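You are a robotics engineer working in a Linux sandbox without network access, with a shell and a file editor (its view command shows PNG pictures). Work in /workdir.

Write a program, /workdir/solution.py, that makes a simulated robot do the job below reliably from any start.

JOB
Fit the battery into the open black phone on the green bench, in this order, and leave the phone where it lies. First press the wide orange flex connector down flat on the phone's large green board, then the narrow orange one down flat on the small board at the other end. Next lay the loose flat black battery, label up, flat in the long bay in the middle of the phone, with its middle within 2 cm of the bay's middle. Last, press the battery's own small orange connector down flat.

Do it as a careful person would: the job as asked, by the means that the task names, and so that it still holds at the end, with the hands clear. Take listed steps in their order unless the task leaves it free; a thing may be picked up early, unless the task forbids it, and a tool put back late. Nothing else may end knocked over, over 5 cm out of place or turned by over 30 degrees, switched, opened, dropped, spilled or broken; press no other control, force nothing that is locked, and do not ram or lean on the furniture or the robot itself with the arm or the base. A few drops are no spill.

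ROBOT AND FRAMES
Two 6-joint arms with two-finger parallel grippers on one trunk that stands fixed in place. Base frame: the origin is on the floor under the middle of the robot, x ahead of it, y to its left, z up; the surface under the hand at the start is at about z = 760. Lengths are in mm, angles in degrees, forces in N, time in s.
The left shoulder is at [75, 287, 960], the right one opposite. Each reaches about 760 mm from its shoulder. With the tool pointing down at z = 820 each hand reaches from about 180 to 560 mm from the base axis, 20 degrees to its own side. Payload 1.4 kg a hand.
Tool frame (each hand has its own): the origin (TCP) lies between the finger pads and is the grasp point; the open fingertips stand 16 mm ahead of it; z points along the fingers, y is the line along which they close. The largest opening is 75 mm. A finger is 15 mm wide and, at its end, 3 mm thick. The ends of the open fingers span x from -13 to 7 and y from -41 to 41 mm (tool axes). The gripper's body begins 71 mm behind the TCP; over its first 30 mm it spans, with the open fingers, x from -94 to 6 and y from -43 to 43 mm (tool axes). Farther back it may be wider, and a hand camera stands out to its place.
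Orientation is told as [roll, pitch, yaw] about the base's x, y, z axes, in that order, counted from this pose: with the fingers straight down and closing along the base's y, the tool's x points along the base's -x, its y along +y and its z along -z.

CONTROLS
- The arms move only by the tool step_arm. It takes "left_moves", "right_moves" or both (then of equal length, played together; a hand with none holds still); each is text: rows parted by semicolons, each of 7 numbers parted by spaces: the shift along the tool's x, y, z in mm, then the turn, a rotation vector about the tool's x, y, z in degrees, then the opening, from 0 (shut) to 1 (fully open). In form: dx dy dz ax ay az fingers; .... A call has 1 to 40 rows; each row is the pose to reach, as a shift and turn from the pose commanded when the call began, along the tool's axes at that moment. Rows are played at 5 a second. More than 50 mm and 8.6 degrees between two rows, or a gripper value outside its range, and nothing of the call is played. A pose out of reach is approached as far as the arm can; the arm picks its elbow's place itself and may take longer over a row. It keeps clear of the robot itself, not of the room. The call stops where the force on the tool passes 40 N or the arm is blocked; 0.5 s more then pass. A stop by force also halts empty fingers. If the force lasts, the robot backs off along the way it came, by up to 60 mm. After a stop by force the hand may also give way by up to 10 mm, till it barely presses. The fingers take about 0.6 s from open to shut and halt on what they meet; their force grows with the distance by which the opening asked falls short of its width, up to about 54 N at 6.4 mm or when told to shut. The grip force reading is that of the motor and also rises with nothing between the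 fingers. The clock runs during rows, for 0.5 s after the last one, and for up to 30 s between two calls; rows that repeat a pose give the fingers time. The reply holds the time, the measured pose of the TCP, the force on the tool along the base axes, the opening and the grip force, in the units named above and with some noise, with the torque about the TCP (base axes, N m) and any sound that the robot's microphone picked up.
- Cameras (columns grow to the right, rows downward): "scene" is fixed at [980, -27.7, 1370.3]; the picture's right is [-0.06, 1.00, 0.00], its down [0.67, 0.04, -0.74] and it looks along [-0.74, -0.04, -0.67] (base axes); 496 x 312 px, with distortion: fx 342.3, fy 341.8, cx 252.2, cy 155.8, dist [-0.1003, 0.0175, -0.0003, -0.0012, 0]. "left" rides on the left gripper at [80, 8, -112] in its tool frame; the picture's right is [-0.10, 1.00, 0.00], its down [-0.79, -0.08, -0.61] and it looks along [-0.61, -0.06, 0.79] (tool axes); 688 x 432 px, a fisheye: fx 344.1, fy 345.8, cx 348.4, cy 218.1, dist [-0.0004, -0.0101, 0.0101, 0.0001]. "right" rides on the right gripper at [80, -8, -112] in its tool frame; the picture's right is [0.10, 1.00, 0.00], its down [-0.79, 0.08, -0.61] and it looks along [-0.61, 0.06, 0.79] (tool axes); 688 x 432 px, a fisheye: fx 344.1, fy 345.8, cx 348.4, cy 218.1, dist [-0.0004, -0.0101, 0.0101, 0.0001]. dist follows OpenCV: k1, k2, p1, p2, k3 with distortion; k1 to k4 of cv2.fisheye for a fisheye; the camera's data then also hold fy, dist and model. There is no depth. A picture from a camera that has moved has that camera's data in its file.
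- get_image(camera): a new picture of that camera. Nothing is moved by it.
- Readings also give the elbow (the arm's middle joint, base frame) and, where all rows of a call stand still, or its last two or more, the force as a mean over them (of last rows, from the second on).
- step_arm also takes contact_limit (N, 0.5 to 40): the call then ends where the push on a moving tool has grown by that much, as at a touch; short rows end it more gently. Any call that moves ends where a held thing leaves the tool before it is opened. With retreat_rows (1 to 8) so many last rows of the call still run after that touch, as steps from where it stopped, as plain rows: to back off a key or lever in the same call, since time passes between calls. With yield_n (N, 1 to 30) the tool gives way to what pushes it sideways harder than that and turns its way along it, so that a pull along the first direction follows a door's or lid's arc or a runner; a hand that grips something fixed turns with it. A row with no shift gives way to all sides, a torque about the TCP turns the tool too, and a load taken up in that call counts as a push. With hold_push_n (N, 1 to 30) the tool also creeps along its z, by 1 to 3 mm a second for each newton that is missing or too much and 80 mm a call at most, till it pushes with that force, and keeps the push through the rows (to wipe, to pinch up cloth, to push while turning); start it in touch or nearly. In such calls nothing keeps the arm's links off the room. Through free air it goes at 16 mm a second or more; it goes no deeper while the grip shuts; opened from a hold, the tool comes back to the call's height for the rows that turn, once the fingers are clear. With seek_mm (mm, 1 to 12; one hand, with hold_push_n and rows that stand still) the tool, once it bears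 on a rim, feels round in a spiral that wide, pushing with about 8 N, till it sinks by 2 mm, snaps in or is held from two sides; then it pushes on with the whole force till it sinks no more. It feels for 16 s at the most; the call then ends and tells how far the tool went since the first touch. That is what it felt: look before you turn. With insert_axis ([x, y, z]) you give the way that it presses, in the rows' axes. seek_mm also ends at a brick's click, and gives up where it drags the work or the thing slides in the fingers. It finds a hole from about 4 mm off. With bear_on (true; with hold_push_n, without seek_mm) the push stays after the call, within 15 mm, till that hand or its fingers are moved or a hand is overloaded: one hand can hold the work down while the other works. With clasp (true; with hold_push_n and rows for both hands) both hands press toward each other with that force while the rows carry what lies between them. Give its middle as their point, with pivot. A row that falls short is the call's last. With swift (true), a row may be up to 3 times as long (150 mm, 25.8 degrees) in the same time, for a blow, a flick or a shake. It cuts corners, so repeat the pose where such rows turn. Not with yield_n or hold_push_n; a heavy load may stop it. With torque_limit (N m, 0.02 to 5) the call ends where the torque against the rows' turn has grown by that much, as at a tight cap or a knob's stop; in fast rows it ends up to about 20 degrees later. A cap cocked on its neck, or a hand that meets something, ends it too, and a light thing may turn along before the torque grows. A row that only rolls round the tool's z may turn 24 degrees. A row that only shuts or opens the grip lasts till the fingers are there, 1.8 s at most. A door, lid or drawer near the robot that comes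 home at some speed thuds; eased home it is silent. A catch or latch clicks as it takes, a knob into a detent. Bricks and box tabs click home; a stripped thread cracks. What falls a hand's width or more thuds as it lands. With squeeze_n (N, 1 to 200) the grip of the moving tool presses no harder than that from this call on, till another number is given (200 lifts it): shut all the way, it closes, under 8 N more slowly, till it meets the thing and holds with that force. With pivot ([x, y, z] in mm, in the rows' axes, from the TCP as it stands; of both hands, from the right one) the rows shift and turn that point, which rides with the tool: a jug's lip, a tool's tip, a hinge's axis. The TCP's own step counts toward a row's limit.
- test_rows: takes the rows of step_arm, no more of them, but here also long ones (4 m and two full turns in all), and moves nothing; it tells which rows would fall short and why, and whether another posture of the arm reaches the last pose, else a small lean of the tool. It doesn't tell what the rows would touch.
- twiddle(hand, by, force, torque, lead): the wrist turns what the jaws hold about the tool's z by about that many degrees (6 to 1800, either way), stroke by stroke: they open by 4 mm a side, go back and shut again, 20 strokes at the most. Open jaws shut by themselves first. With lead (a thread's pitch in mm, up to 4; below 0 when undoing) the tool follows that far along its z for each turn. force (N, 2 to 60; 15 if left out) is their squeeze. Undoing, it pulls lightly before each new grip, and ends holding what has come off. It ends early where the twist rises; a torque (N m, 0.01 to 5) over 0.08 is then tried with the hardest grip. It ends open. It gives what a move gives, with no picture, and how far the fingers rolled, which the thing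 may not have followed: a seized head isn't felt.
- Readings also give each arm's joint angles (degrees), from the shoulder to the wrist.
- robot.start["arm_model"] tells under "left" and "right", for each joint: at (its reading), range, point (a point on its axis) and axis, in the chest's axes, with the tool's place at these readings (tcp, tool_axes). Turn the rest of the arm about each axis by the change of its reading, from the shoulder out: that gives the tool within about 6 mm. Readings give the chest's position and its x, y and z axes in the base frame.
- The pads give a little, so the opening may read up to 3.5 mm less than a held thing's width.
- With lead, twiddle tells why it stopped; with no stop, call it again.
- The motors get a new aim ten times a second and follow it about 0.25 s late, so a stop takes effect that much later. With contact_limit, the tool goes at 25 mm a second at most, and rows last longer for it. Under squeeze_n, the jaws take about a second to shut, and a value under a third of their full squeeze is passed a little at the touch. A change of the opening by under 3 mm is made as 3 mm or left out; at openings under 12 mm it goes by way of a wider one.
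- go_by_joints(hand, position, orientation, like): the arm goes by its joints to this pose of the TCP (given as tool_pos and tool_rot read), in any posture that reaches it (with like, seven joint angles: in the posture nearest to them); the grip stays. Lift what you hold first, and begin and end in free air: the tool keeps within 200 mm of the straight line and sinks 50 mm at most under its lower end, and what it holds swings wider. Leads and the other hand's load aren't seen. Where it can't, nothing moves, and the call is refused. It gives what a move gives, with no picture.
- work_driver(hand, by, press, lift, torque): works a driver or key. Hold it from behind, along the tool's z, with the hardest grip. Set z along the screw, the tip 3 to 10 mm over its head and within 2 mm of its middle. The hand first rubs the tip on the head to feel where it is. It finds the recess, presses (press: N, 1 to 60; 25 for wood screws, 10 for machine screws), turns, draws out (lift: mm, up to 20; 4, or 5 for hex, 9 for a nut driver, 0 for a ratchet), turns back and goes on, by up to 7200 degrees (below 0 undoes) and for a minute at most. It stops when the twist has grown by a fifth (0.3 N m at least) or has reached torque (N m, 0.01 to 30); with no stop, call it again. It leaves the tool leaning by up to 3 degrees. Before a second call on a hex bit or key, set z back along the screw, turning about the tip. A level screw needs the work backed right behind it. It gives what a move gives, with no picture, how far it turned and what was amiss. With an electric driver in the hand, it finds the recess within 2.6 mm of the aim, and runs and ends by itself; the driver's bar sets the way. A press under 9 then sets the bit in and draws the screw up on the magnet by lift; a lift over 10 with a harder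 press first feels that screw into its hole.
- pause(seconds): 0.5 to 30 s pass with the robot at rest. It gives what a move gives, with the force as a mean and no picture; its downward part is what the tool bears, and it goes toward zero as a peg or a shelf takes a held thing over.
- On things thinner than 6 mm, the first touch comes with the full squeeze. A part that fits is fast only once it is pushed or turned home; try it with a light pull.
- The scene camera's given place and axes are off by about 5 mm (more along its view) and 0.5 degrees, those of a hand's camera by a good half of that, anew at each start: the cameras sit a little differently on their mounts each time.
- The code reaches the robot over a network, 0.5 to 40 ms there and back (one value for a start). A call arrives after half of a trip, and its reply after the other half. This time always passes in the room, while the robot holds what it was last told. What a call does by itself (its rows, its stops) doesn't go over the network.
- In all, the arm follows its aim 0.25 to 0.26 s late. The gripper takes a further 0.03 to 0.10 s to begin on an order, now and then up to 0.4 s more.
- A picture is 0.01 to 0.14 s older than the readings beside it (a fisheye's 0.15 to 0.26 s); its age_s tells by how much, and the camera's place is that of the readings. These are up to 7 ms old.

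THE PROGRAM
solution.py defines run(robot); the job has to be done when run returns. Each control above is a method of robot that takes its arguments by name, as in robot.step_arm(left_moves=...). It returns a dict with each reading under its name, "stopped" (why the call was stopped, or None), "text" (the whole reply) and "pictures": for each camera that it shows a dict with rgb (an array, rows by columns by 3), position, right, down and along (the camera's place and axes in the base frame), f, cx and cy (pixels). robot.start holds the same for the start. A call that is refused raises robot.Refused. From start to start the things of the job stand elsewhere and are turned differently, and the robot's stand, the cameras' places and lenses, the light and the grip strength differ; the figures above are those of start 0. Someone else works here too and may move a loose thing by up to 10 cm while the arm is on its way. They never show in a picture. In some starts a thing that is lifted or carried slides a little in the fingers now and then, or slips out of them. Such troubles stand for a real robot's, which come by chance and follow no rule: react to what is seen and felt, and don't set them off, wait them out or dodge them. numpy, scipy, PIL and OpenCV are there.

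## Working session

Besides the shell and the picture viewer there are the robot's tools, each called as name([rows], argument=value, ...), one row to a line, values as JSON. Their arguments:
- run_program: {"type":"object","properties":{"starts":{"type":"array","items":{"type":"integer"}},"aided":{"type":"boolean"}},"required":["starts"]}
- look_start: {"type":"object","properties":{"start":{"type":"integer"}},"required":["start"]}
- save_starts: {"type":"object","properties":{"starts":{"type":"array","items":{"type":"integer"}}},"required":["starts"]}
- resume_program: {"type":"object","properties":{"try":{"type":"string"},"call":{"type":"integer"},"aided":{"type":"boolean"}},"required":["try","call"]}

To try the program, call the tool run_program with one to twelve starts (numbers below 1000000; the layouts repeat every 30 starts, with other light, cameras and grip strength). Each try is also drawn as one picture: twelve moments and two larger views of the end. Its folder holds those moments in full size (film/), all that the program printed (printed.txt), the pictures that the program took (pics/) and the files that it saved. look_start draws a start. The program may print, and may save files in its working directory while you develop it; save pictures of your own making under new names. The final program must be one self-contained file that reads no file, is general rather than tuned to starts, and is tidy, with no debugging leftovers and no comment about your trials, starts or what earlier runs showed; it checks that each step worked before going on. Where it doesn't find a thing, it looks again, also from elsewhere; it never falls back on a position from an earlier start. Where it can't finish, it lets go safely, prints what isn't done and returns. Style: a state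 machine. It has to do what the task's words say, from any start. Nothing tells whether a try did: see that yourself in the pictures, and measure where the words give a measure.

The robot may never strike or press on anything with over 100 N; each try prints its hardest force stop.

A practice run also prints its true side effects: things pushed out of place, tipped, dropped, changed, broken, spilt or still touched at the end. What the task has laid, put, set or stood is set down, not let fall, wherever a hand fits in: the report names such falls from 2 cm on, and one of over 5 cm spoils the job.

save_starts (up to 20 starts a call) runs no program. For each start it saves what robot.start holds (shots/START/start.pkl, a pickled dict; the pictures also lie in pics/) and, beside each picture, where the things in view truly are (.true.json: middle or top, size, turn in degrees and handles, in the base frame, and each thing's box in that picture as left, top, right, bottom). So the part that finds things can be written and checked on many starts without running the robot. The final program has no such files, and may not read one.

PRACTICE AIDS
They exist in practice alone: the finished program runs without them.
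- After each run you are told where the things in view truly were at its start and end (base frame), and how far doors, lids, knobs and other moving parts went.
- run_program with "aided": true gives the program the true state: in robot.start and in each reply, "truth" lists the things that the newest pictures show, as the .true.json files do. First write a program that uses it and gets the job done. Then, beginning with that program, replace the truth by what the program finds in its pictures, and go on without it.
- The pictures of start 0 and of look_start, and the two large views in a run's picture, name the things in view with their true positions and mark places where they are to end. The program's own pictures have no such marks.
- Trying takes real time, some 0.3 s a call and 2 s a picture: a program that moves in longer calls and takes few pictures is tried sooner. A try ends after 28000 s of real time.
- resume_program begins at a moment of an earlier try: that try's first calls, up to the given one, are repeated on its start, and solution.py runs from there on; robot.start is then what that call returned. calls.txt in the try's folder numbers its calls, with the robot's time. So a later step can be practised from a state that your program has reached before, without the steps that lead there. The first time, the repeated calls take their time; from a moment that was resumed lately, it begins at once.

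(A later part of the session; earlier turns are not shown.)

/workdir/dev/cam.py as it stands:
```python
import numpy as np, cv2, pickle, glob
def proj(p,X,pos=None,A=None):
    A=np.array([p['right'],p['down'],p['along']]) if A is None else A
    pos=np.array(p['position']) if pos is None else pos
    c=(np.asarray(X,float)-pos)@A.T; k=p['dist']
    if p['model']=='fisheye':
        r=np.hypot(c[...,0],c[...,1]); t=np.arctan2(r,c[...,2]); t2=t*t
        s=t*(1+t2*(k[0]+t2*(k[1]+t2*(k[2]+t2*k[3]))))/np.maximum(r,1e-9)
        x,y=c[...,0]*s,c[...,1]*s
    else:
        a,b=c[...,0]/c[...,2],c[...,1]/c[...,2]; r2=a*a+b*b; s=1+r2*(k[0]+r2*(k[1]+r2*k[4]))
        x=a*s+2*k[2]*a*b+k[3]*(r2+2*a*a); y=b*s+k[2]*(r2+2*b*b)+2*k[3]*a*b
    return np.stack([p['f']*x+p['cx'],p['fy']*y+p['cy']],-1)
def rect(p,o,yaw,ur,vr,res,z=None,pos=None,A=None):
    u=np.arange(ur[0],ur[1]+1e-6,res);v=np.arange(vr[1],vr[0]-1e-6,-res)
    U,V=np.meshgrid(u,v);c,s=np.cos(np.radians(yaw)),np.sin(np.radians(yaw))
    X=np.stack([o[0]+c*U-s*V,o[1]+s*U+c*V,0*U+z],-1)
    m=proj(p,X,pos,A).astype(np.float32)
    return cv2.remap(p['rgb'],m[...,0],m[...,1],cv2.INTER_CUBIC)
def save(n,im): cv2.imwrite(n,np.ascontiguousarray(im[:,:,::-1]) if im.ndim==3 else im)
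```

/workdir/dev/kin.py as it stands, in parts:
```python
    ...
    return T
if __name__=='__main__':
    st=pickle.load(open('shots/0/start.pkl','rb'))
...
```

View /workdir/dev/a.png

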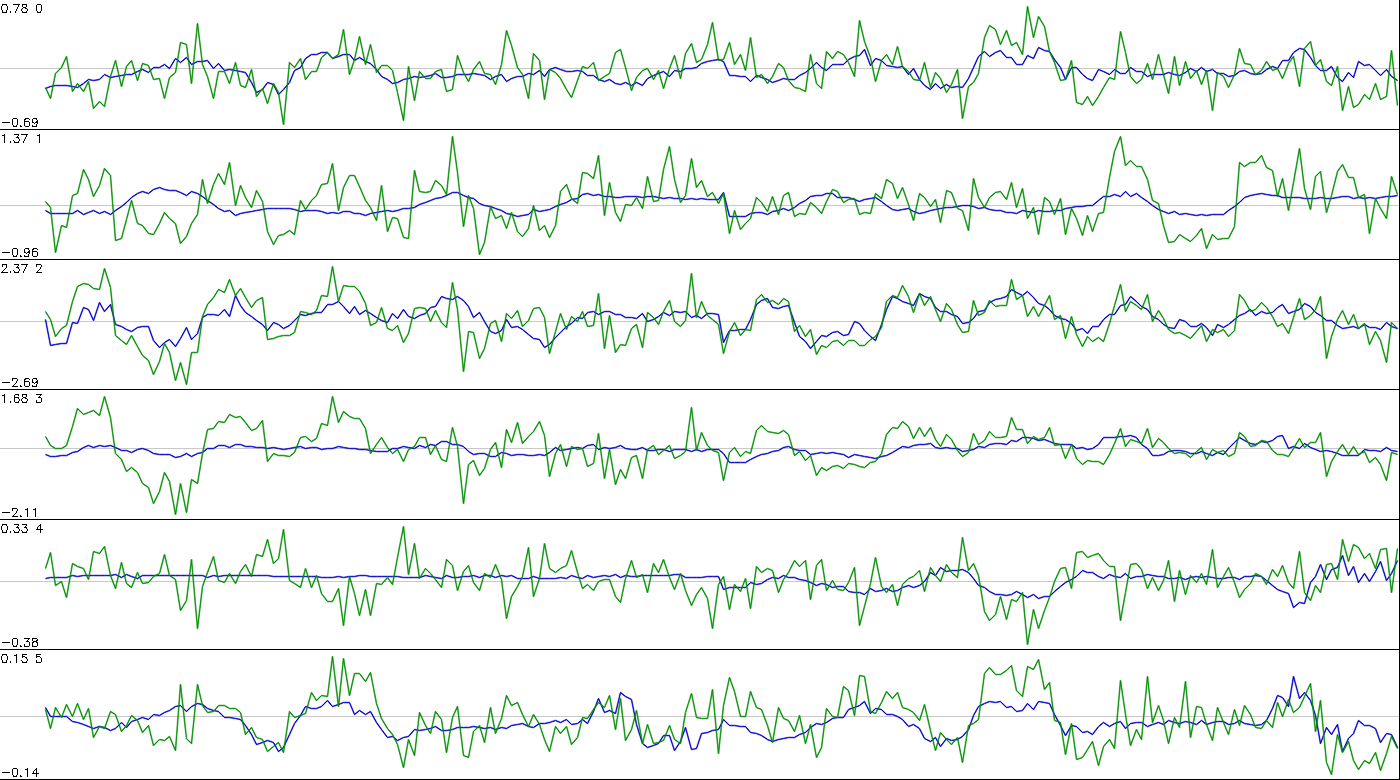

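View /workdir/dev/b.png

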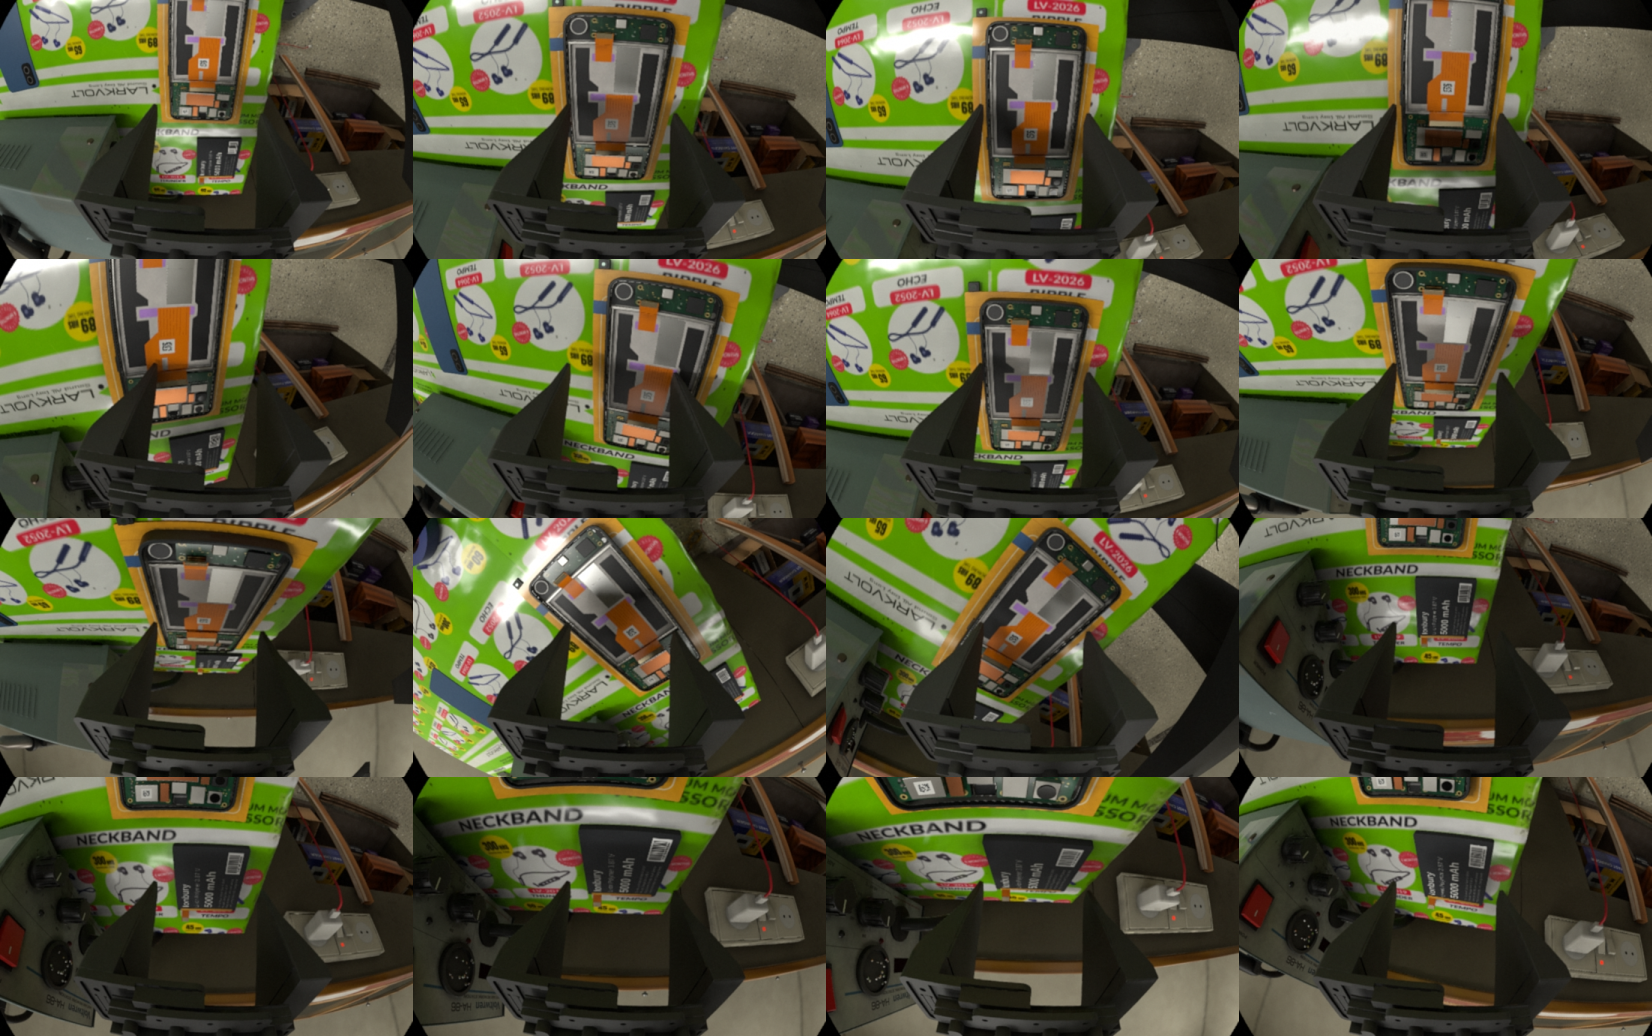

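```bash
cd /workdir; cat > dev/sfm.py <<'E'
import sys;sys.path.insert(0,'dev')
from cam import *
from scipy.spatial.transform import Rotation as Rot
from scipy.optimize import least_squares
from scipy.sparse import lil_matrix
L=pickle.load(open('runs/004_start5/log.pkl','rb'))
P=[r['pictures'][c] for t,c,r in L if c=='right']
n1=len(P)
P+=[r['pictures'][c] for t,c,r in pickle.load(open('runs/003_start1/log.pkl','rb')) if c=='right' and t!='e']
a=np.radians(44);W=np.array([[np.cos(a),-np.sin(a),0],[np.sin(a),np.cos(a),0],[0,0,1]]);o=np.array([367,-96,760.])
pos=[(np.array(p['position'])-o)@W for p in P];A=[np.array([p['right'],p['down'],p['along']])@W for p in P]
A=[Rot.from_matrix(x).as_matrix() for x in A]
pos0=[x.copy() for x in pos];A0=[x.copy() for x in A]
fm=np.full((432,688),255,np.uint8)
cv2.fillPoly(fm,[np.int32([[262,160],[245,160],[100,330],[100,432],[560,432],[560,320],[440,175],[420,175],[412,350],[260,330]])],0)
fm[:3]=0;fm[-3:]=0;fm[:,:3]=0;fm[:,-3:]=0
res=.33;ur=(-140,250);vr=(-190,75)
def grid(px,z): return np.c_[ur[0]+px[:,0]*res,vr[1]-px[:,1]*res,np.full(len(px),z)]
def rects(z):
    I=[];M=[]
    for k,p in enumerate(P):
        I.append(cv2.cvtColor(rect(p,[0,0],0,ur,vr,res,z,pos[k],A[k]),cv2.COLOR_RGB2GRAY))
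        M.append(cv2.erode(np.uint8(rect({**p,'rgb':fm},[0,0],0,ur,vr,res,z,pos[k],A[k])>250),np.ones((15,15))))
    return I,M
def ba(obs,X,it=30):
    obs=np.array(obs);ci=obs[:,0].astype(int);xi=obs[:,1].astype(int);n=len(P)
    X=X.copy()
    for _ in range(it):
        r=np.zeros((len(obs),2));Jc=np.zeros((len(obs),2,6));Jx=np.zeros((len(obs),2,3))
        for k in range(n):
            m=ci==k;x=X[xi[m]];f=proj(P[k],x,pos[k],A[k]);r[m]=f-obs[m,2:]
            for j in range(3):
                e=np.eye(3)[j];Jx[m,:,j]=(proj(P[k],x+e*1e-3,pos[k],A[k])-f)/1e-3;Jc[m,:,j]=-Jx[m,:,j]
                Jc[m,:,3+j]=(proj(P[k],x,pos[k],A[k]@Rot.from_rotvec(e*1e-5).as_matrix().T)-f)/1e-5
        e=np.linalg.norm(r,axis=1);sc=max(.4,2*np.median(e));w=1/(1+(e/sc)**2)/sc**2
        U=np.zeros((n,6,6));V=np.tile(np.eye(3)*1e-4,(len(X),1,1));gc=np.zeros((n,6));gx=np.zeros((len(X),3));Wm=np.zeros((n,6,len(X),3))
        np.add.at(U,ci,np.einsum('o,oai,oaj->oij',w,Jc,Jc));np.add.at(V,xi,np.einsum('o,oai,oaj->oij',w,Jx,Jx))
        np.add.at(gc,ci,np.einsum('o,oai,oa->oi',w,Jc,r));np.add.at(gx,xi,np.einsum('o,oai,oa->oi',w,Jx,r))
        Wm[ci,:,xi,:]=np.einsum('o,oai,oaj->oij',w,Jc,Jx)
        bench=(X[:,0]<75)&(X[:,1]<-58)|(X[:,0]>98)&(X[:,0]<108)
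        wz=np.where(bench,1/(1+(X[:,2]/2)**2),1/100);V[:,2,2]+=wz;gx[:,2]+=wz*(X[:,2]-np.where(bench,0,4))
        for k in range(n):
            pw=np.r_[[1/25]*3,[1/.05**2]*3];U[k]+=np.diag(pw);gc[k]+=pw*np.r_[pos[k]-pos0[k],Rot.from_matrix(A[k].T@A0[k]).as_rotvec()]
        Vi=np.linalg.inv(V);Wm=Wm.reshape(n*6,len(X),3);Y=np.einsum('axi,xij->axj',Wm,Vi)
        from scipy.linalg import block_diag
        S=block_diag(*U)-Y.reshape(n*6,-1)@Wm.reshape(n*6,-1).T
        dc=-np.linalg.solve(S,gc.ravel()-np.einsum('axj,xj->a',Y,gx));dx=-np.einsum('xij,xj->xi',Vi,gx+np.einsum('axi,a->xi',Wm,dc))
        X+=np.clip(dx,-10,10)
        for k in range(n):
            pos[k]=pos[k]+dc[6*k:6*k+3];A[k]=A[k]@Rot.from_rotvec(dc[6*k+3:6*k+6]).as_matrix().T
    print('ba',len(obs),len(X),np.median(e));return X,e,xi
I,M=rects(3);sift=cv2.SIFT_create(1500);K=[sift.detectAndCompute(i,m) for i,m in zip(I,M)]
obs=[];X=[]
for i in range(len(P)):
  for j in range(i+1,len(P)):
    ms=[a for a,b in cv2.BFMatcher().knnMatch(K[i][1],K[j][1],k=2) if a.distance<.7*b.distance]
    if len(ms)<10: continue
    a=np.float32([K[i][0][m.queryIdx].pt for m in ms]);b=np.float32([K[j][0][m.trainIdx].pt for m in ms])
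    ok=np.linalg.norm(a-b,axis=1)<60;a=a[ok];b=b[ok]
    if len(a)<10: continue
    H,m=cv2.findHomography(a,b,cv2.RANSAC,8);m=np.nonzero(m.ravel())[0];m=np.random.permutation(m)[:20]
    for xa,xb in zip(grid(a[m],3),grid(b[m],3)):
        obs+=[[i,len(X),*proj(P[i],xa,pos[i],A[i])],[j,len(X),*proj(P[j],xb,pos[j],A[j])]];X.append(xa)
X,e,_=ba(obs,np.array(X))
for rnd in range(2):
  obs=[];X=[]
  for z,sel in [(0,lambda g:(np.abs(g[:,1])>48)|(np.abs(g[:,0])>90)),(6.5,lambda g:(np.abs(g[:,1])<36)&(np.abs(g[:,0])<80))]:
    I,M=rects(z);I=[np.uint8(np.clip(128+40*(i-cv2.GaussianBlur(np.float32(i),(0,0),6))/np.sqrt(cv2.GaussianBlur((i-cv2.GaussianBlur(np.float32(i),(0,0),6))**2,(0,0),8)+25),0,255)) for i in I]
    for i in [0,1,2,3,5,6,9,11,12,18]:
        c=cv2.goodFeaturesToTrack(I[i],400,.1,10,mask=M[i],blockSize=9).reshape(-1,2);g=grid(c,z);c=c[sel(g)];g=grid(c,z)
        tr=[[[i,*proj(P[i],x,pos[i],A[i])]] for x in g]
        if not len(c): continue
        for j in range(len(P)):
            if j==i: continue
            d,s,_=cv2.calcOpticalFlowPyrLK(I[i],I[j],c,None,winSize=(19,19),maxLevel=1)
            for k in range(len(c)):
                if not s[k] or np.linalg.norm(d[k]-c[k])>12 or (i<n1)!=(j<n1) and g[k,0]>105: continue
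                x,y=np.int32(d[k])
                if not(0<=y<M[j].shape[0] and 0<=x<M[j].shape[1] and M[j][y,x]): continue
                if np.corrcoef(cv2.getRectSubPix(I[i],(19,19),tuple(map(float,c[k]))).ravel(),cv2.getRectSubPix(I[j],(19,19),tuple(map(float,d[k]))).ravel())[0,1]>.85:
                    tr[k].append([j,*proj(P[j],grid(d[k:k+1],z)[0],pos[j],A[j])])
        for t,x in zip(tr,g):
            if len(t)>=4: obs+=[[q[0],len(X),q[1],q[2]] for q in t];X.append(x)
  X,e,xi=ba(obs,np.array(X),15)
pickle.dump((P,pos,A,pos0,A0,X,np.bincount(xi)),open('dev/sfm.pkl','wb'))
for k in range(len(P)): print(k,np.round(pos[k]-pos0[k],1),np.round(Rot.from_matrix(A[k].T@A0[k]).as_rotvec(degrees=True),2),int((np.array(obs)[:,0]==k).sum()))
E
time python3 dev/sfm.py
```

```text
ba 7492 3746 0.0904222270238493
ba 23756 2310 0.09782522136623334
ba 24041 2335 0.09860185490822272
0 [-2.8 -0.4 -3.2] [ 2.92 -1.01 -0.32] 1700
1 [-2.7  0.1 -3.8] [ 2.86 -1.   -0.03] 1601
2 [-2.7 -0.8 -4.5] [ 2.55 -1.3  -1.21] 1363
3 [-2.7 -0.5 -4.5] [ 2.57 -1.27 -1.19] 1311
4 [-1.8  0.9 -3.2] [ 2.65 -0.91 -0.13] 1048
5 [-3.3 -1.7 -5. ] [ 3.05 -1.02 -0.28] 1489
6 [-2.6  0.1 -4. ] [ 2.75 -1.11 -0.06] 1466
7 [-1.9 -0.6 -3.7] [ 2.84 -0.93  1.13] 1448
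8 [-1.3 -1.1 -3.1] [ 2.61 -0.91  2.01] 1016
9 [-1.7  1.   0.6] [ 2.79 -1.59  0.04] 1087
10 [-3.5 -2.1 -6.7] [ 2.68 -0.71 -0.44] 1105
11 [-1.8  0.  -2.6] [ 3.13 -0.4   0.29] 861
12 [-2.  -0.1 -3. ] [ 3.01 -0.4   0.58] 737
13 [-1.9  0.5 -3.3] [ 2.8  -0.33  1.56] 491
14 [-1.9  1.  -3. ] [ 2.58 -0.3   2.32] 371
15 [-2.6 -0.3 -3.6] [ 3.18 -0.28  0.89] 597
16 [ 5.4 -0.2  3.8] [-0.19  3.48 -2.73] 1320
17 [7.3 0.3 3.9] [-0.32  3.8  -1.51] 1221
18 [7.3 0.2 3.8] [-0.36  3.84 -1.54] 1175
19 [8.4 0.7 4.3] [-0.39  3.7  -1.25] 1308
20 [ 4.   0.4 -0.2] [ 1.27  4.08 -1.31] 1253
21 [ 4.8  2.4 -0.4] [ 1.08  4.24 -1.58] 73
real	0m21.384s
user	0m26.874s
sys	0m1.104s
```

```bash
cd /workdir; cat > dev/ortho.py <<'E'
import sys;sys.path.insert(0,'dev')
from cam import *
P,pos,A,pos0,A0,X,cnt=pickle.load(open('dev/sfm.pkl','rb'))
fm=np.full((432,688),255,np.uint8)
cv2.fillPoly(fm,[np.int32([[262,160],[245,160],[100,330],[100,432],[560,432],[560,320],[440,175],[420,175],[412,350],[260,330]])],0)
def ortho(ks,ur,vr,res,z):
    S=0;Wt=0
    for k in ks:
        m=np.float32(rect({**P[k],'rgb':fm},[0,0],0,ur,vr,res,z,pos[k],A[k])>250)[...,None]
        S=S+m*rect(P[k],[0,0],0,ur,vr,res,z,pos[k],A[k]);Wt=Wt+m
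    return np.uint8(S/np.maximum(Wt,1))
def gridl(im,ur,vr,res,st=10):
    im=im.copy()
    for u in range(int(np.ceil(ur[0]/st))*st,int(ur[1]),st):
        x=int(round((u-ur[0])/res));cv2.putText(im,str(u),(x,10),0,.4,(255,255,255))
        for v in range(int(np.ceil(vr[0]/st))*st,int(vr[1]),st):
            y=int(round((vr[1]-v)/res));cv2.drawMarker(im,(x,y),(0,255,255),0,5);cv2.putText(im,str(v),(0,y),0,.4,(255,255,255))
    return im
if __name__=='__main__':
    ur=(-95,95);vr=(-55,55)
    im=ortho([1,2,3,6,16,17,18,19],ur,vr,.1,5)
    g=X[(cnt>=7)&(np.abs(X[:,0])<92)&(np.abs(X[:,1])<52)]
    im=gridl(im,ur,vr,.1);save('dev/a.png',im)
    for u0 in range(-90,90,10):
        print(u0,[('%4.1f'%np.median(g[m,2]) if (m:=(g[:,0]>=u0)&(g[:,0]<u0+10)&(g[:,1]>=v0)&(g[:,1]<v0+10)).any() else '    ') for v0 in range(-50,50,10)])
E
python3 dev/ortho.py
```

```text
-90 ['    ', '    ', '    ', '    ', '    ', '    ', '    ', '    ', '    ', '    ']
-80 ['    ', '    ', ' 7.6', ' 6.3', '    ', ' 8.0', ' 6.3', '    ', ' 6.3', '    ']
-70 ['    ', ' 5.2', '    ', ' 6.4', ' 6.5', ' 8.3', ' 6.2', '    ', ' 6.3', ' 1.8']
-60 ['    ', ' 6.8', ' 4.8', ' 4.8', '    ', ' 7.4', '    ', ' 5.0', ' 4.9', '    ']
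-50 ['    ', ' 2.5', '    ', '    ', '    ', '    ', '    ', ' 5.0', ' 4.9', ' 1.5']
-40 ['    ', '    ', '    ', ' 4.7', '    ', '    ', '    ', '    ', '    ', '    ']
-30 ['    ', '    ', '    ', ' 5.0', ' 5.0', ' 4.1', '    ', '    ', '    ', '    ']
-20 [' 0.1', '    ', '    ', ' 4.9', ' 5.0', ' 4.8', ' 4.9', ' 5.0', '    ', '    ']
-10 [' 0.0', '    ', '    ', ' 5.0', ' 5.0', '    ', '    ', ' 5.1', '    ', '    ']
0 ['    ', '    ', '    ', '    ', ' 5.0', ' 5.2', '    ', '    ', '    ', '    ']
10 ['    ', '    ', ' 6.6', ' 5.1', ' 5.3', ' 5.3', '    ', '    ', '    ', '    ']
20 ['    ', '    ', ' 4.8', ' 5.0', '    ', ' 5.2', '    ', ' 4.9', ' 4.8', '    ']
30 ['    ', '    ', ' 7.1', ' 6.9', ' 6.4', ' 5.7', ' 7.2', ' 5.3', '    ', '    ']
40 ['    ', ' 8.3', ' 7.6', ' 9.4', '10.6', '    ', ' 9.7', ' 9.1', '    ', '    ']
50 ['    ', '    ', ' 7.6', ' 9.7', '    ', ' 6.9', '    ', ' 9.1', '    ', '    ']
60 ['    ', ' 4.2', ' 9.4', ' 9.3', ' 9.3', ' 9.5', ' 9.4', ' 9.3', '    ', '    ']
70 ['    ', ' 6.7', ' 7.9', ' 9.7', '    ', ' 9.7', ' 9.5', ' 9.8', '10.0', '    ']
80 ['    ', '    ', '    ', '    ', '    ', '    ', '    ', '    ', ' 9.1', '    ']
```

View /workdir/dev/a.png

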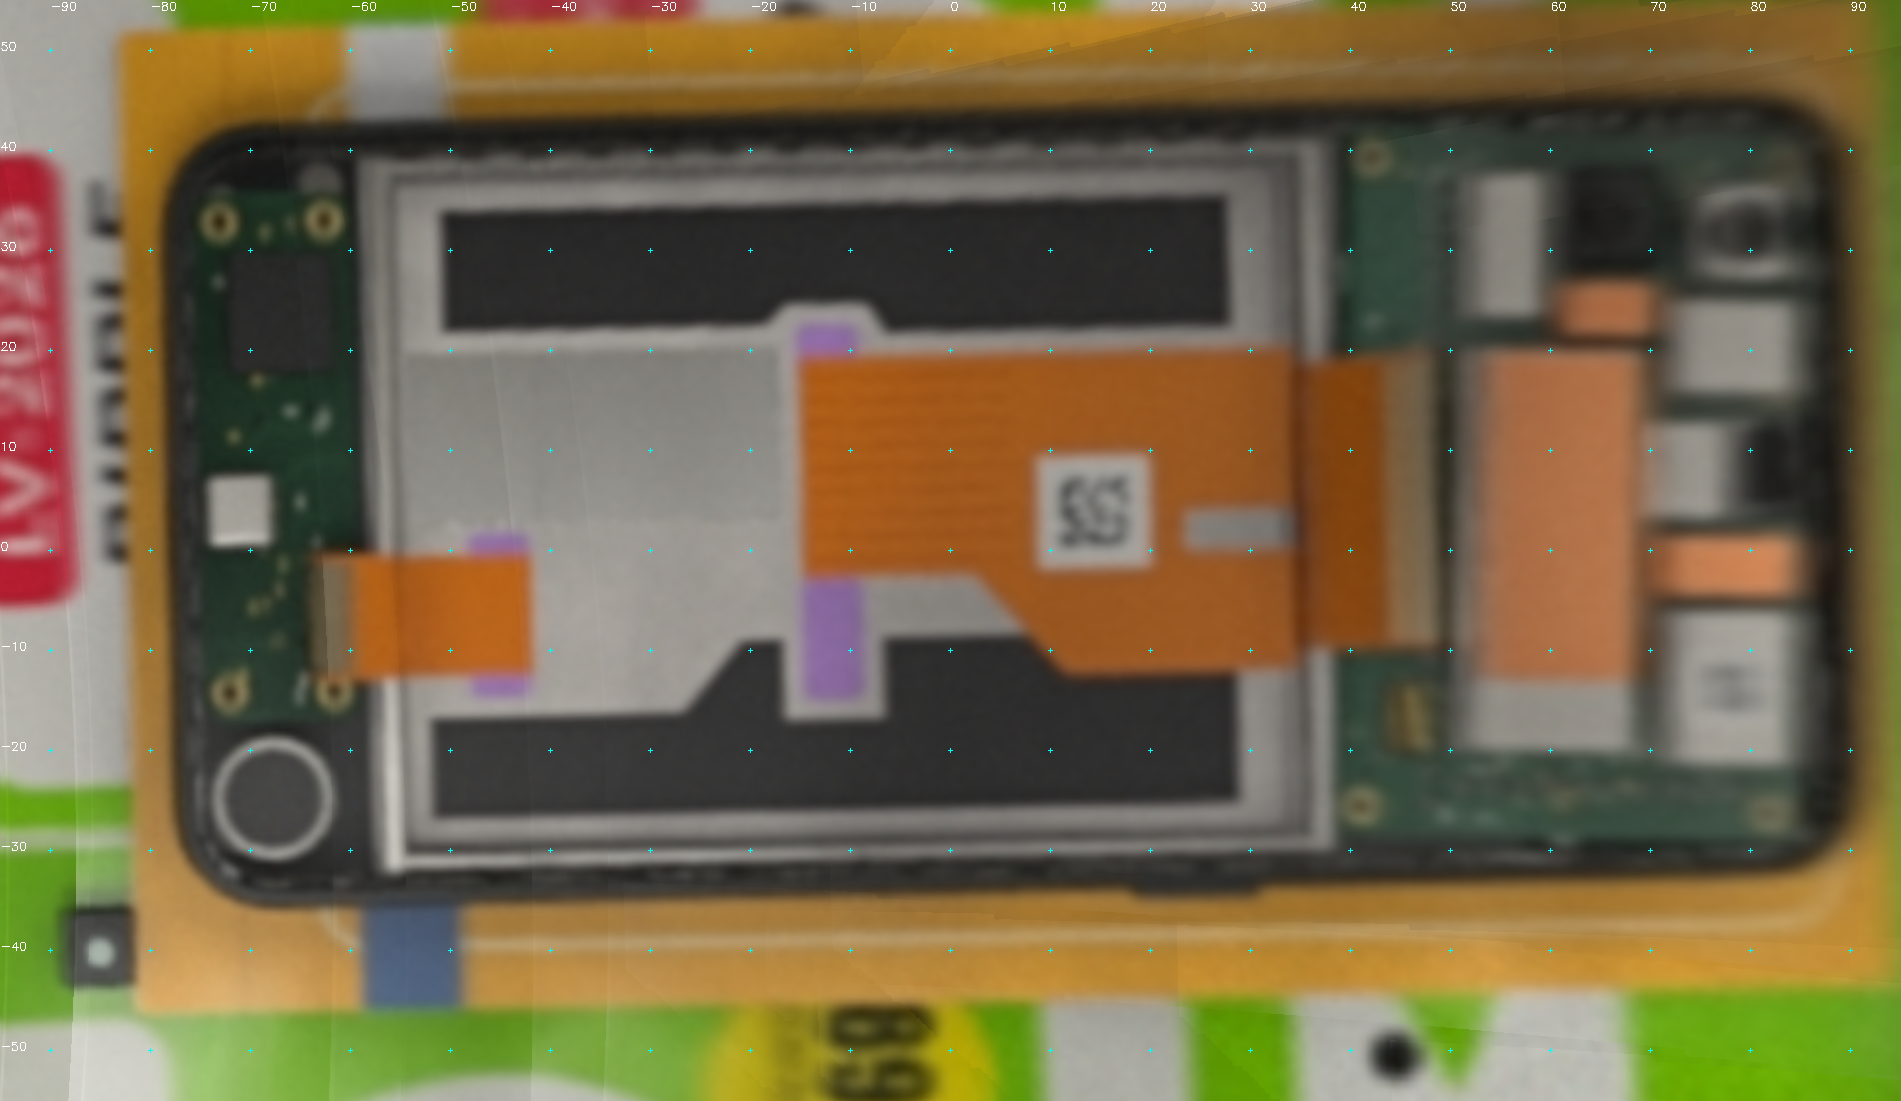

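```bash
cd /workdir; cat > dev/gauge.py <<'E'
import sys;sys.path.insert(0,'dev')
from ortho import *
from scipy.ndimage import gaussian_filter1d as gf
def edge(im,ur,vr,res,axis,c,rng,w=3,fn=lambda x:x):
    pts=[]
    im=fn(np.float32(im))
    for t in rng:
        if axis=='v':
            x=int((t-ur[0])/res);y=int((vr[1]-c)/res);n=int(w/res);s=im[y-n:y+n,x-10:x+10].mean(1);g=gf(s,3,axis=0,order=1);k=np.argmax((g**2).reshape(len(g),-1).sum(1));pts.append((t,vr[1]-(y-n+k)*res))
        else:
            x=int((c-ur[0])/res);y=int((vr[1]-t)/res);n=int(w/res);s=im[y-10:y+10,x-n:x+n].mean(0);g=gf(s,3,axis=0,order=1);k=np.argmax((g**2).reshape(len(g),-1).sum(1));pts.append((t,ur[0]+(x-n+k)*res))
    pts=np.array(pts);a=np.polyfit(*pts.T,1);print(axis,c,'deg %.2f'%np.degrees(a[0]),'at0 %.2f'%a[1],'sd %.2f'%np.std(pts[:,1]-np.polyval(a,pts[:,0])))
ur=(-105,110);vr=(-65,65)
im=ortho([1,2,3,6,16,17,18,19],ur,vr,.1,1)
edge(im,ur,vr,.1,'v',-45,range(-40,85,5));edge(im,ur,vr,.1,'v',54,range(-75,85,5));edge(im,ur,vr,.1,'u',-83,range(-30,45,5));edge(im,ur,vr,.1,'u',95,range(-40,45,5))
im=ortho([1,2,3,6,16,17,18,19],ur,vr,.1,5)
edge(im,ur,vr,.1,'v',34.6,range(-45,25,5),2);edge(im,ur,vr,.1,'v',-26,range(-45,25,5),2)
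im=ortho([1,2,3,6,16,17,18,19],ur,vr,.1,9.5)
edge(im,ur,vr,.1,'v',43,range(-45,75,5),3);edge(im,ur,vr,.1,'v',-33,range(-45,15,5),3);edge(im,ur,vr,.1,'u',-78,range(-20,30,5));edge(im,ur,vr,.1,'u',87,range(-20,30,5))
ur=(105,235);vr=(-15,80)
im=ortho([11,12,15,0],ur,vr,.1,5);save('dev/a.png',gridl(im,ur,vr,.1))
E
python3 dev/gauge.py
```

```text
v -45 deg 1.05 at0 -46.03 sd 0.18
v 54 deg 1.00 at0 55.17 sd 0.42
u -83 deg -2.19 at0 -82.84 sd 1.11
u 95 deg 1.54 at0 95.66 sd 1.80
v 34.6 deg 1.22 at0 34.95 sd 0.04
v -26 deg 1.12 at0 -25.77 sd 0.06
v 43 deg 1.20 at0 42.78 sd 0.10
v -33 deg -3.83 at0 -33.07 sd 0.90
u -78 deg -1.12 at0 -78.30 sd 0.06
u 87 deg -1.56 at0 86.35 sd 0.06
```

View /workdir/dev/a.png

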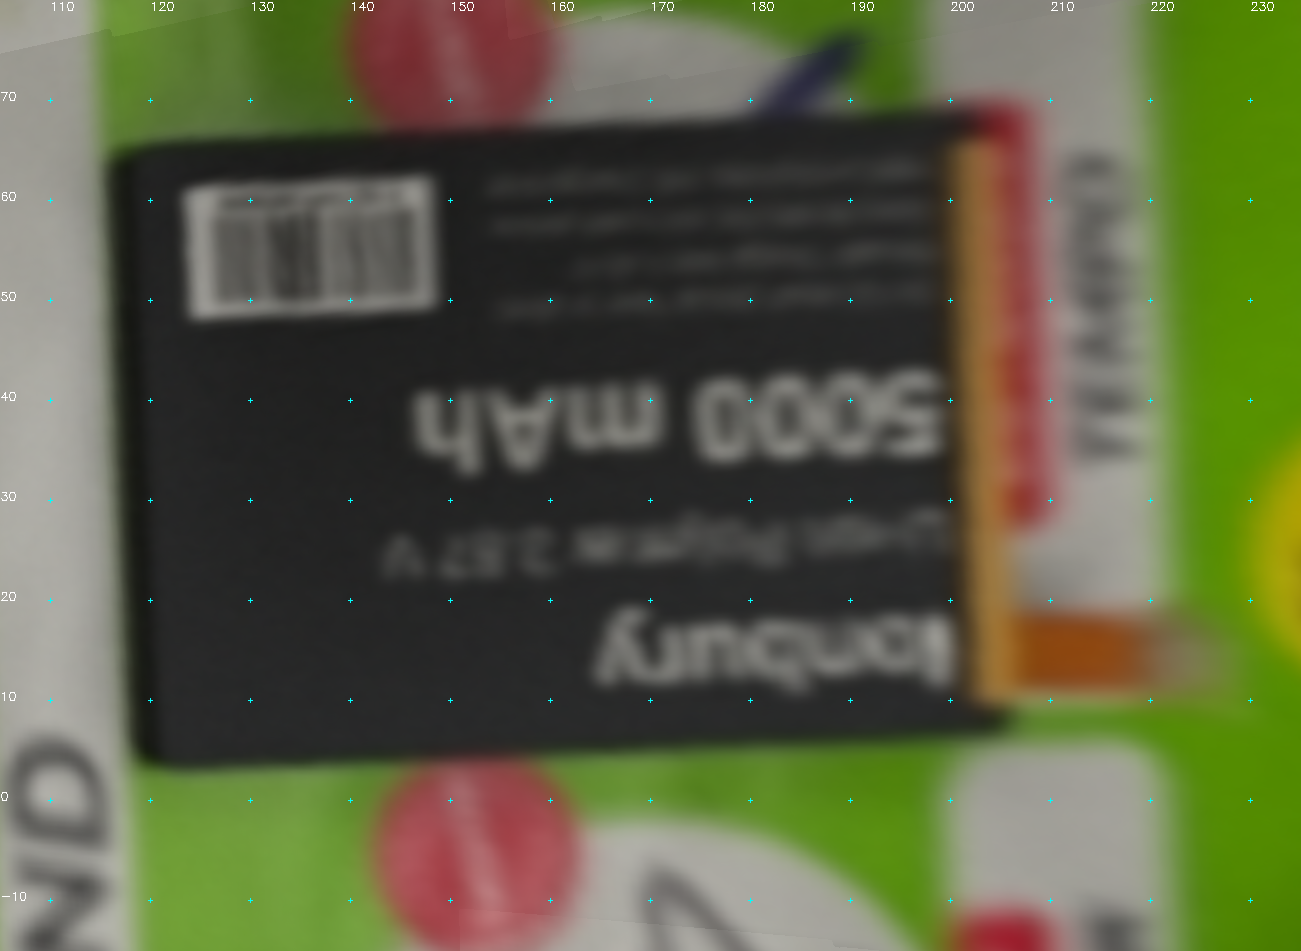

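```bash
cd /workdir; cat > dev/fixg.py <<'E'
import pickle,numpy as np
P,pos,A,pos0,A0,X,cnt=pickle.load(open('dev/sfm.pkl','rb'))
a=np.radians(1.17);W=np.array([[np.cos(a),-np.sin(a),0],[np.sin(a),np.cos(a),0],[0,0,1]]);o=np.array([3.95,4.7,0]);s=1/1.003
pos=[(p-o)@W*s for p in pos];A=[x@W for x in A];X=(X-o)@W*s
pickle.dump((P,pos,A,pos0,A0,X,cnt),open('dev/sfm2.pkl','wb'))
E
python3 dev/fixg.py; sed -i 's/sfm.pkl/sfm2.pkl/' dev/ortho.py; python3 -c "
import sys;sys.path.insert(0,'dev')
from ortho import *
ur=(-88,-52);vr=(-42,42)
a=gridl(ortho([1,2,6,19,9,10],ur,vr,.08,6.5),ur,vr,.08,5)
ur=(25,88)
b=gridl(ortho([1,2,3,6,16,17,18,19,4,5],ur,vr,.08,9.4),ur,vr,.08,5)
save('dev/a.png',np.uint8(255*(np.hstack([a,b])/255)**.7))
"
```

```text
(no output)
```

View /workdir/dev/a.png

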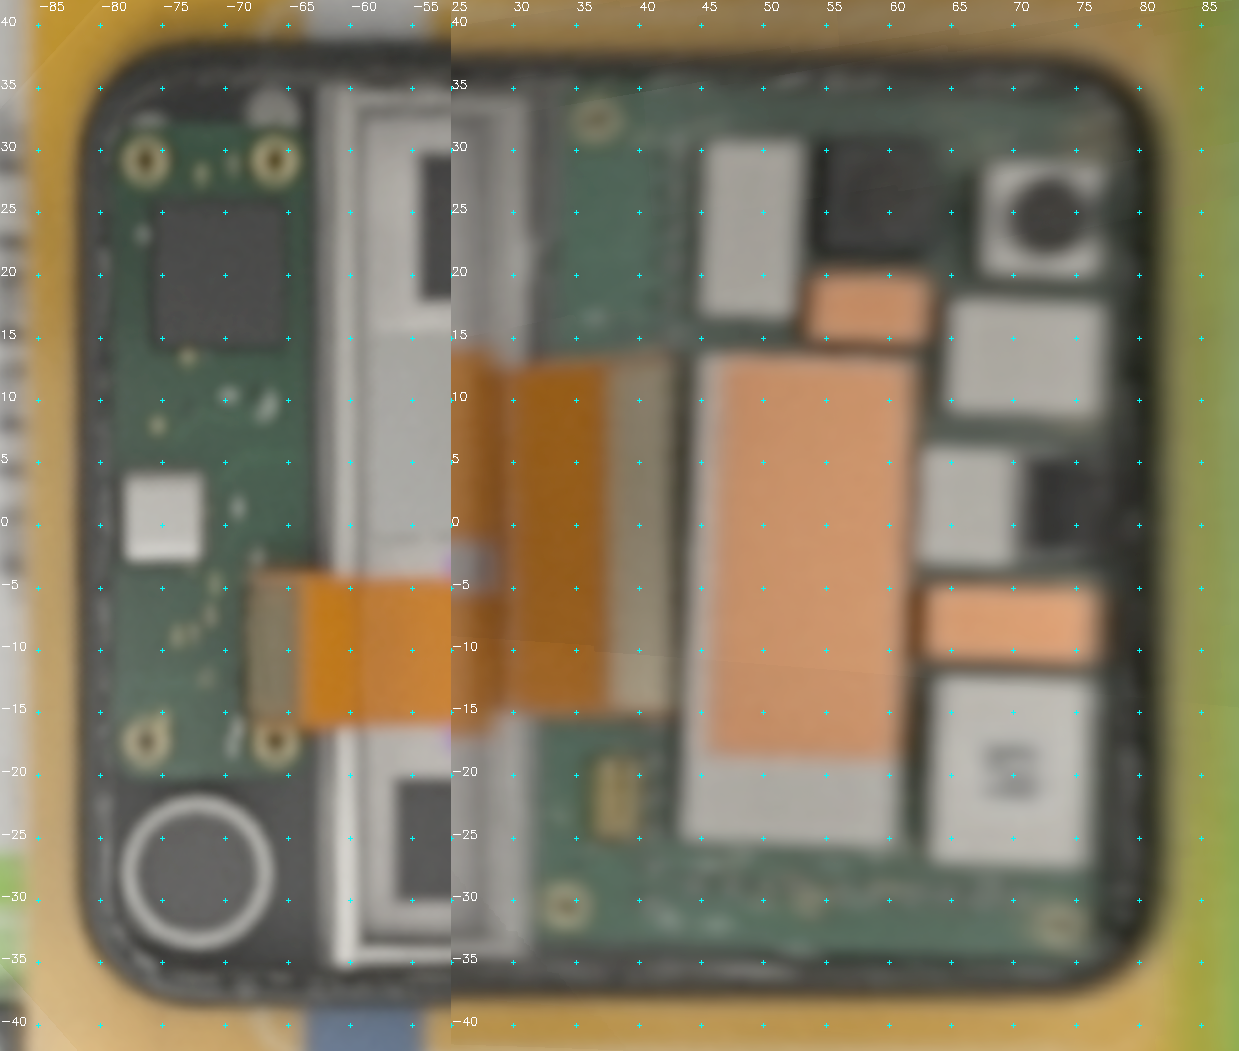

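```bash
cd /workdir; mkdir -p src; cat > src/10_geom.py <<'E'
# ---------------------------------------------------------------- geometry
# A pose is a 4 x 4 matrix in mm. The frame of the phone, and that of the battery, has its origin under the
# middle of the thing, x along it (toward the large board, or toward the battery's connector) and z up.

FINGERS_DOWN = np.diag([-1.0, 1.0, -1.0])


def pose(position=(0, 0, 0), rotation=np.eye(3)):
    matrix = np.eye(4)
    matrix[:3, :3], matrix[:3, 3] = rotation, position
    return matrix


def euler(roll=0.0, pitch=0.0, yaw=0.0):
    return Rotation.from_euler("xyz", [roll, pitch, yaw], degrees=True).as_matrix()


def twist(vector):
    """The pose for a shift (mm) followed by a rotation vector (radians)."""
    return pose(vector[:3], Rotation.from_rotvec(vector[3:]).as_matrix())


def untwist(matrix):
    return np.r_[matrix[:3, 3], Rotation.from_matrix(matrix[:3, :3]).as_rotvec()]


def apply(matrix, points):
    return np.asarray(points, float) @ matrix[:3, :3].T + matrix[:3, 3]


def heading(matrix):
    return np.degrees(np.arctan2(matrix[1, 0], matrix[0, 0]))


def slope(matrix):
    return np.degrees(np.arccos(np.clip(matrix[2, 2], -1, 1)))


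def box(x0, x1, y0, y1):
    return [(x0, y0), (x1, y0), (x1, y1), (x0, y1)]


def disc(x, y, radius, start=0, stop=360, count=12):
    angles = np.radians(np.linspace(start, stop, count, endpoint=stop - start < 360))
    return list(zip(x + radius * np.cos(angles), y + radius * np.sin(angles)))


def rounded(half_x, half_y, radius):
    corners = [(1, 1, 0), (-1, 1, 90), (-1, -1, 180), (1, -1, 270)]
    return [point for sx, sy, angle in corners
            for point in disc(sx * (half_x - radius), sy * (half_y - radius), radius, angle, angle + 90, 5)]


class Picture:
    """One picture with its lens; `camera` is the camera's pose in the base frame as the robot reads it."""

    def __init__(self, data):
        self.rgb = cv2.GaussianBlur(np.float32(data["rgb"]), (0, 0), 0.6)
        self.focal = np.array([data["f"], data.get("fy", data["f"])])
        self.centre = np.array([data["cx"], data["cy"]])
        self.dist = np.r_[data.get("dist", ()), np.zeros(5)][:5]
        self.fisheye = data.get("model") == "fisheye"
        axes = np.transpose([data["right"], data["down"], data["along"]])
        self.camera = pose(data["position"], Rotation.from_matrix(axes).as_matrix())
        self.free = np.zeros(self.rgb.shape[:2], np.uint8)
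        self.free[2:-2, 2:-2] = 255

    def project(self, points):
        """Pixels of points given in the camera's frame."""
        x, y, z = np.moveaxis(points, -1, 0)
        k = self.dist
        if self.fisheye:
            radius = np.hypot(x, y) + 1e-9
            angle = np.minimum(np.arctan2(radius, z), 1.5)
            square = angle * angle
            scale = angle * (1 + square * (k[0] + square * (k[1] + square * (k[2] + square * k[3])))) / radius
            x, y = x * scale, y * scale
        else:
            x, y = x / np.maximum(z, 1.0), y / np.maximum(z, 1.0)
            square = np.minimum(x * x + y * y, 1.5)
            scale = 1 + square * (k[0] + square * (k[1] + square * k[4]))
            x, y = (x * scale + 2 * k[2] * x * y + k[3] * (square + 2 * x * x),
                    y * scale + 2 * k[3] * x * y + k[2] * (square + 2 * y * y))
        return np.stack([x, y], -1) * self.focal + self.centre

    def sample(self, pixels, image=None):
        """Colours at a two-dimensional array of pixels."""
        image = self.rgb if image is None else image
        return cv2.remap(image, np.float32(pixels), None, cv2.INTER_LINEAR)

    def shadow(self, points, margin):
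        """A mask of the pixels behind the convex body with these corners (camera frame)."""
        points = np.asarray(points, float)
        share = np.linspace(0, 1, 6)[:, None, None, None]
        dense = (points[:, None] * share + points[None] * (1 - share)).reshape(-1, 3)
        mask = np.zeros_like(self.free)
        cv2.fillConvexPoly(mask, cv2.convexHull(np.int32(np.round(self.project(dense)))), 255)
        return cv2.dilate(mask, np.ones((2 * margin + 1, 2 * margin + 1), np.uint8))
E
cat > dev/mk.py <<'E'
import numpy as np
a=np.radians(1.17);W=np.array([[np.cos(a),-np.sin(a)],[np.sin(a),np.cos(a)]])
def o(px): 
    p=np.array(px,float);q=np.c_[-95+.1*p[:,0],55-.1*p[:,1]];return [tuple(map(float,x)) for x in np.round((q-[3.95,4.7])@W/1.003,1)]
print(o([(441,212),(1226,195),(1229,324),(886,330),(870,303),(783,305),(770,326),(443,331)]))
print(o([(432,719),(685,712),(742,642),(783,641),(784,718),(886,717),(885,637),(1237,630),(1240,800),(433,818)]))
print(o([(801,359),(1293,347),(1297,667),(1066,676),(978,573),(804,577)]))
for p in [[(1036,456),(1153,568)],[(1183,509),(1294,550)],[(797,325),(865,699)],[(400,555),(533,673)],[(468,535),(532,696)],[(360,160),(1337,848)],[(395,178),(1305,835)]]: print(o(p))
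b=np.array([[124-.0,61.3],[148.7,49.4],[146.5,40.5],[199.3,34],[164.5,18.5],[200.3,12],[200,66],[206.5,10],[206,19],[218,11],[143,26.5],[200,24]])
c=np.array([162.3,36.0]);a=np.radians(2.5);W=np.array([[np.cos(a),-np.sin(a)],[np.sin(a),np.cos(a)]]);print(np.round((b-c)@W,1).tolist())
E
python3 dev/mk.py; python3 -c "
import sys;sys.path.insert(0,'dev')
from ortho import *
ur=(-68,40);vr=(-42,42)
a=gridl(ortho([1,2,3,6,16,17,18,19,4,5],ur,vr,.1,5),ur,vr,.1,5)
save('dev/a.png',a)
"
```

```text
[(-54.1, 30.1), (24.2, 30.2), (24.2, 17.4), (-10.0, 17.5), (-11.5, 20.2), (-20.2, 20.2), (-21.5, 18.1), (-54.1, 18.3)]
[(-56.0, -20.4), (-30.8, -20.2), (-25.0, -13.4), (-20.9, -13.3), (-20.9, -21.0), (-10.8, -21.1), (-10.7, -13.1), (24.4, -13.2), (24.4, -30.1), (-56.1, -30.3)]
[(-18.5, 14.7), (30.6, 14.9), (30.3, -17.0), (7.3, -17.4), (-1.3, -7.0), (-18.6, -7.0)]
[(4.7, 4.6), (16.2, -6.8)]
[(19.3, -1.0), (30.3, -5.3)]
[(-18.8, 18.1), (-12.8, -19.3)]
[(-58.9, -4.0), (-45.9, -16.0)]
[(-52.0, -2.1), (-46.0, -18.3)]
[(-62.1, 35.5), (33.9, -35.1)]
[(-58.6, 33.6), (30.8, -33.7)]
[[-37.2, 26.9], [-13.0, 14.0], [-15.6, 5.2], [36.9, -3.6], [1.4, -17.6], [36.9, -25.6], [39.0, 28.3], [43.0, -27.9], [42.9, -18.9], [54.6, -27.4], [-19.7, -8.6], [37.1, -13.6]]
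```

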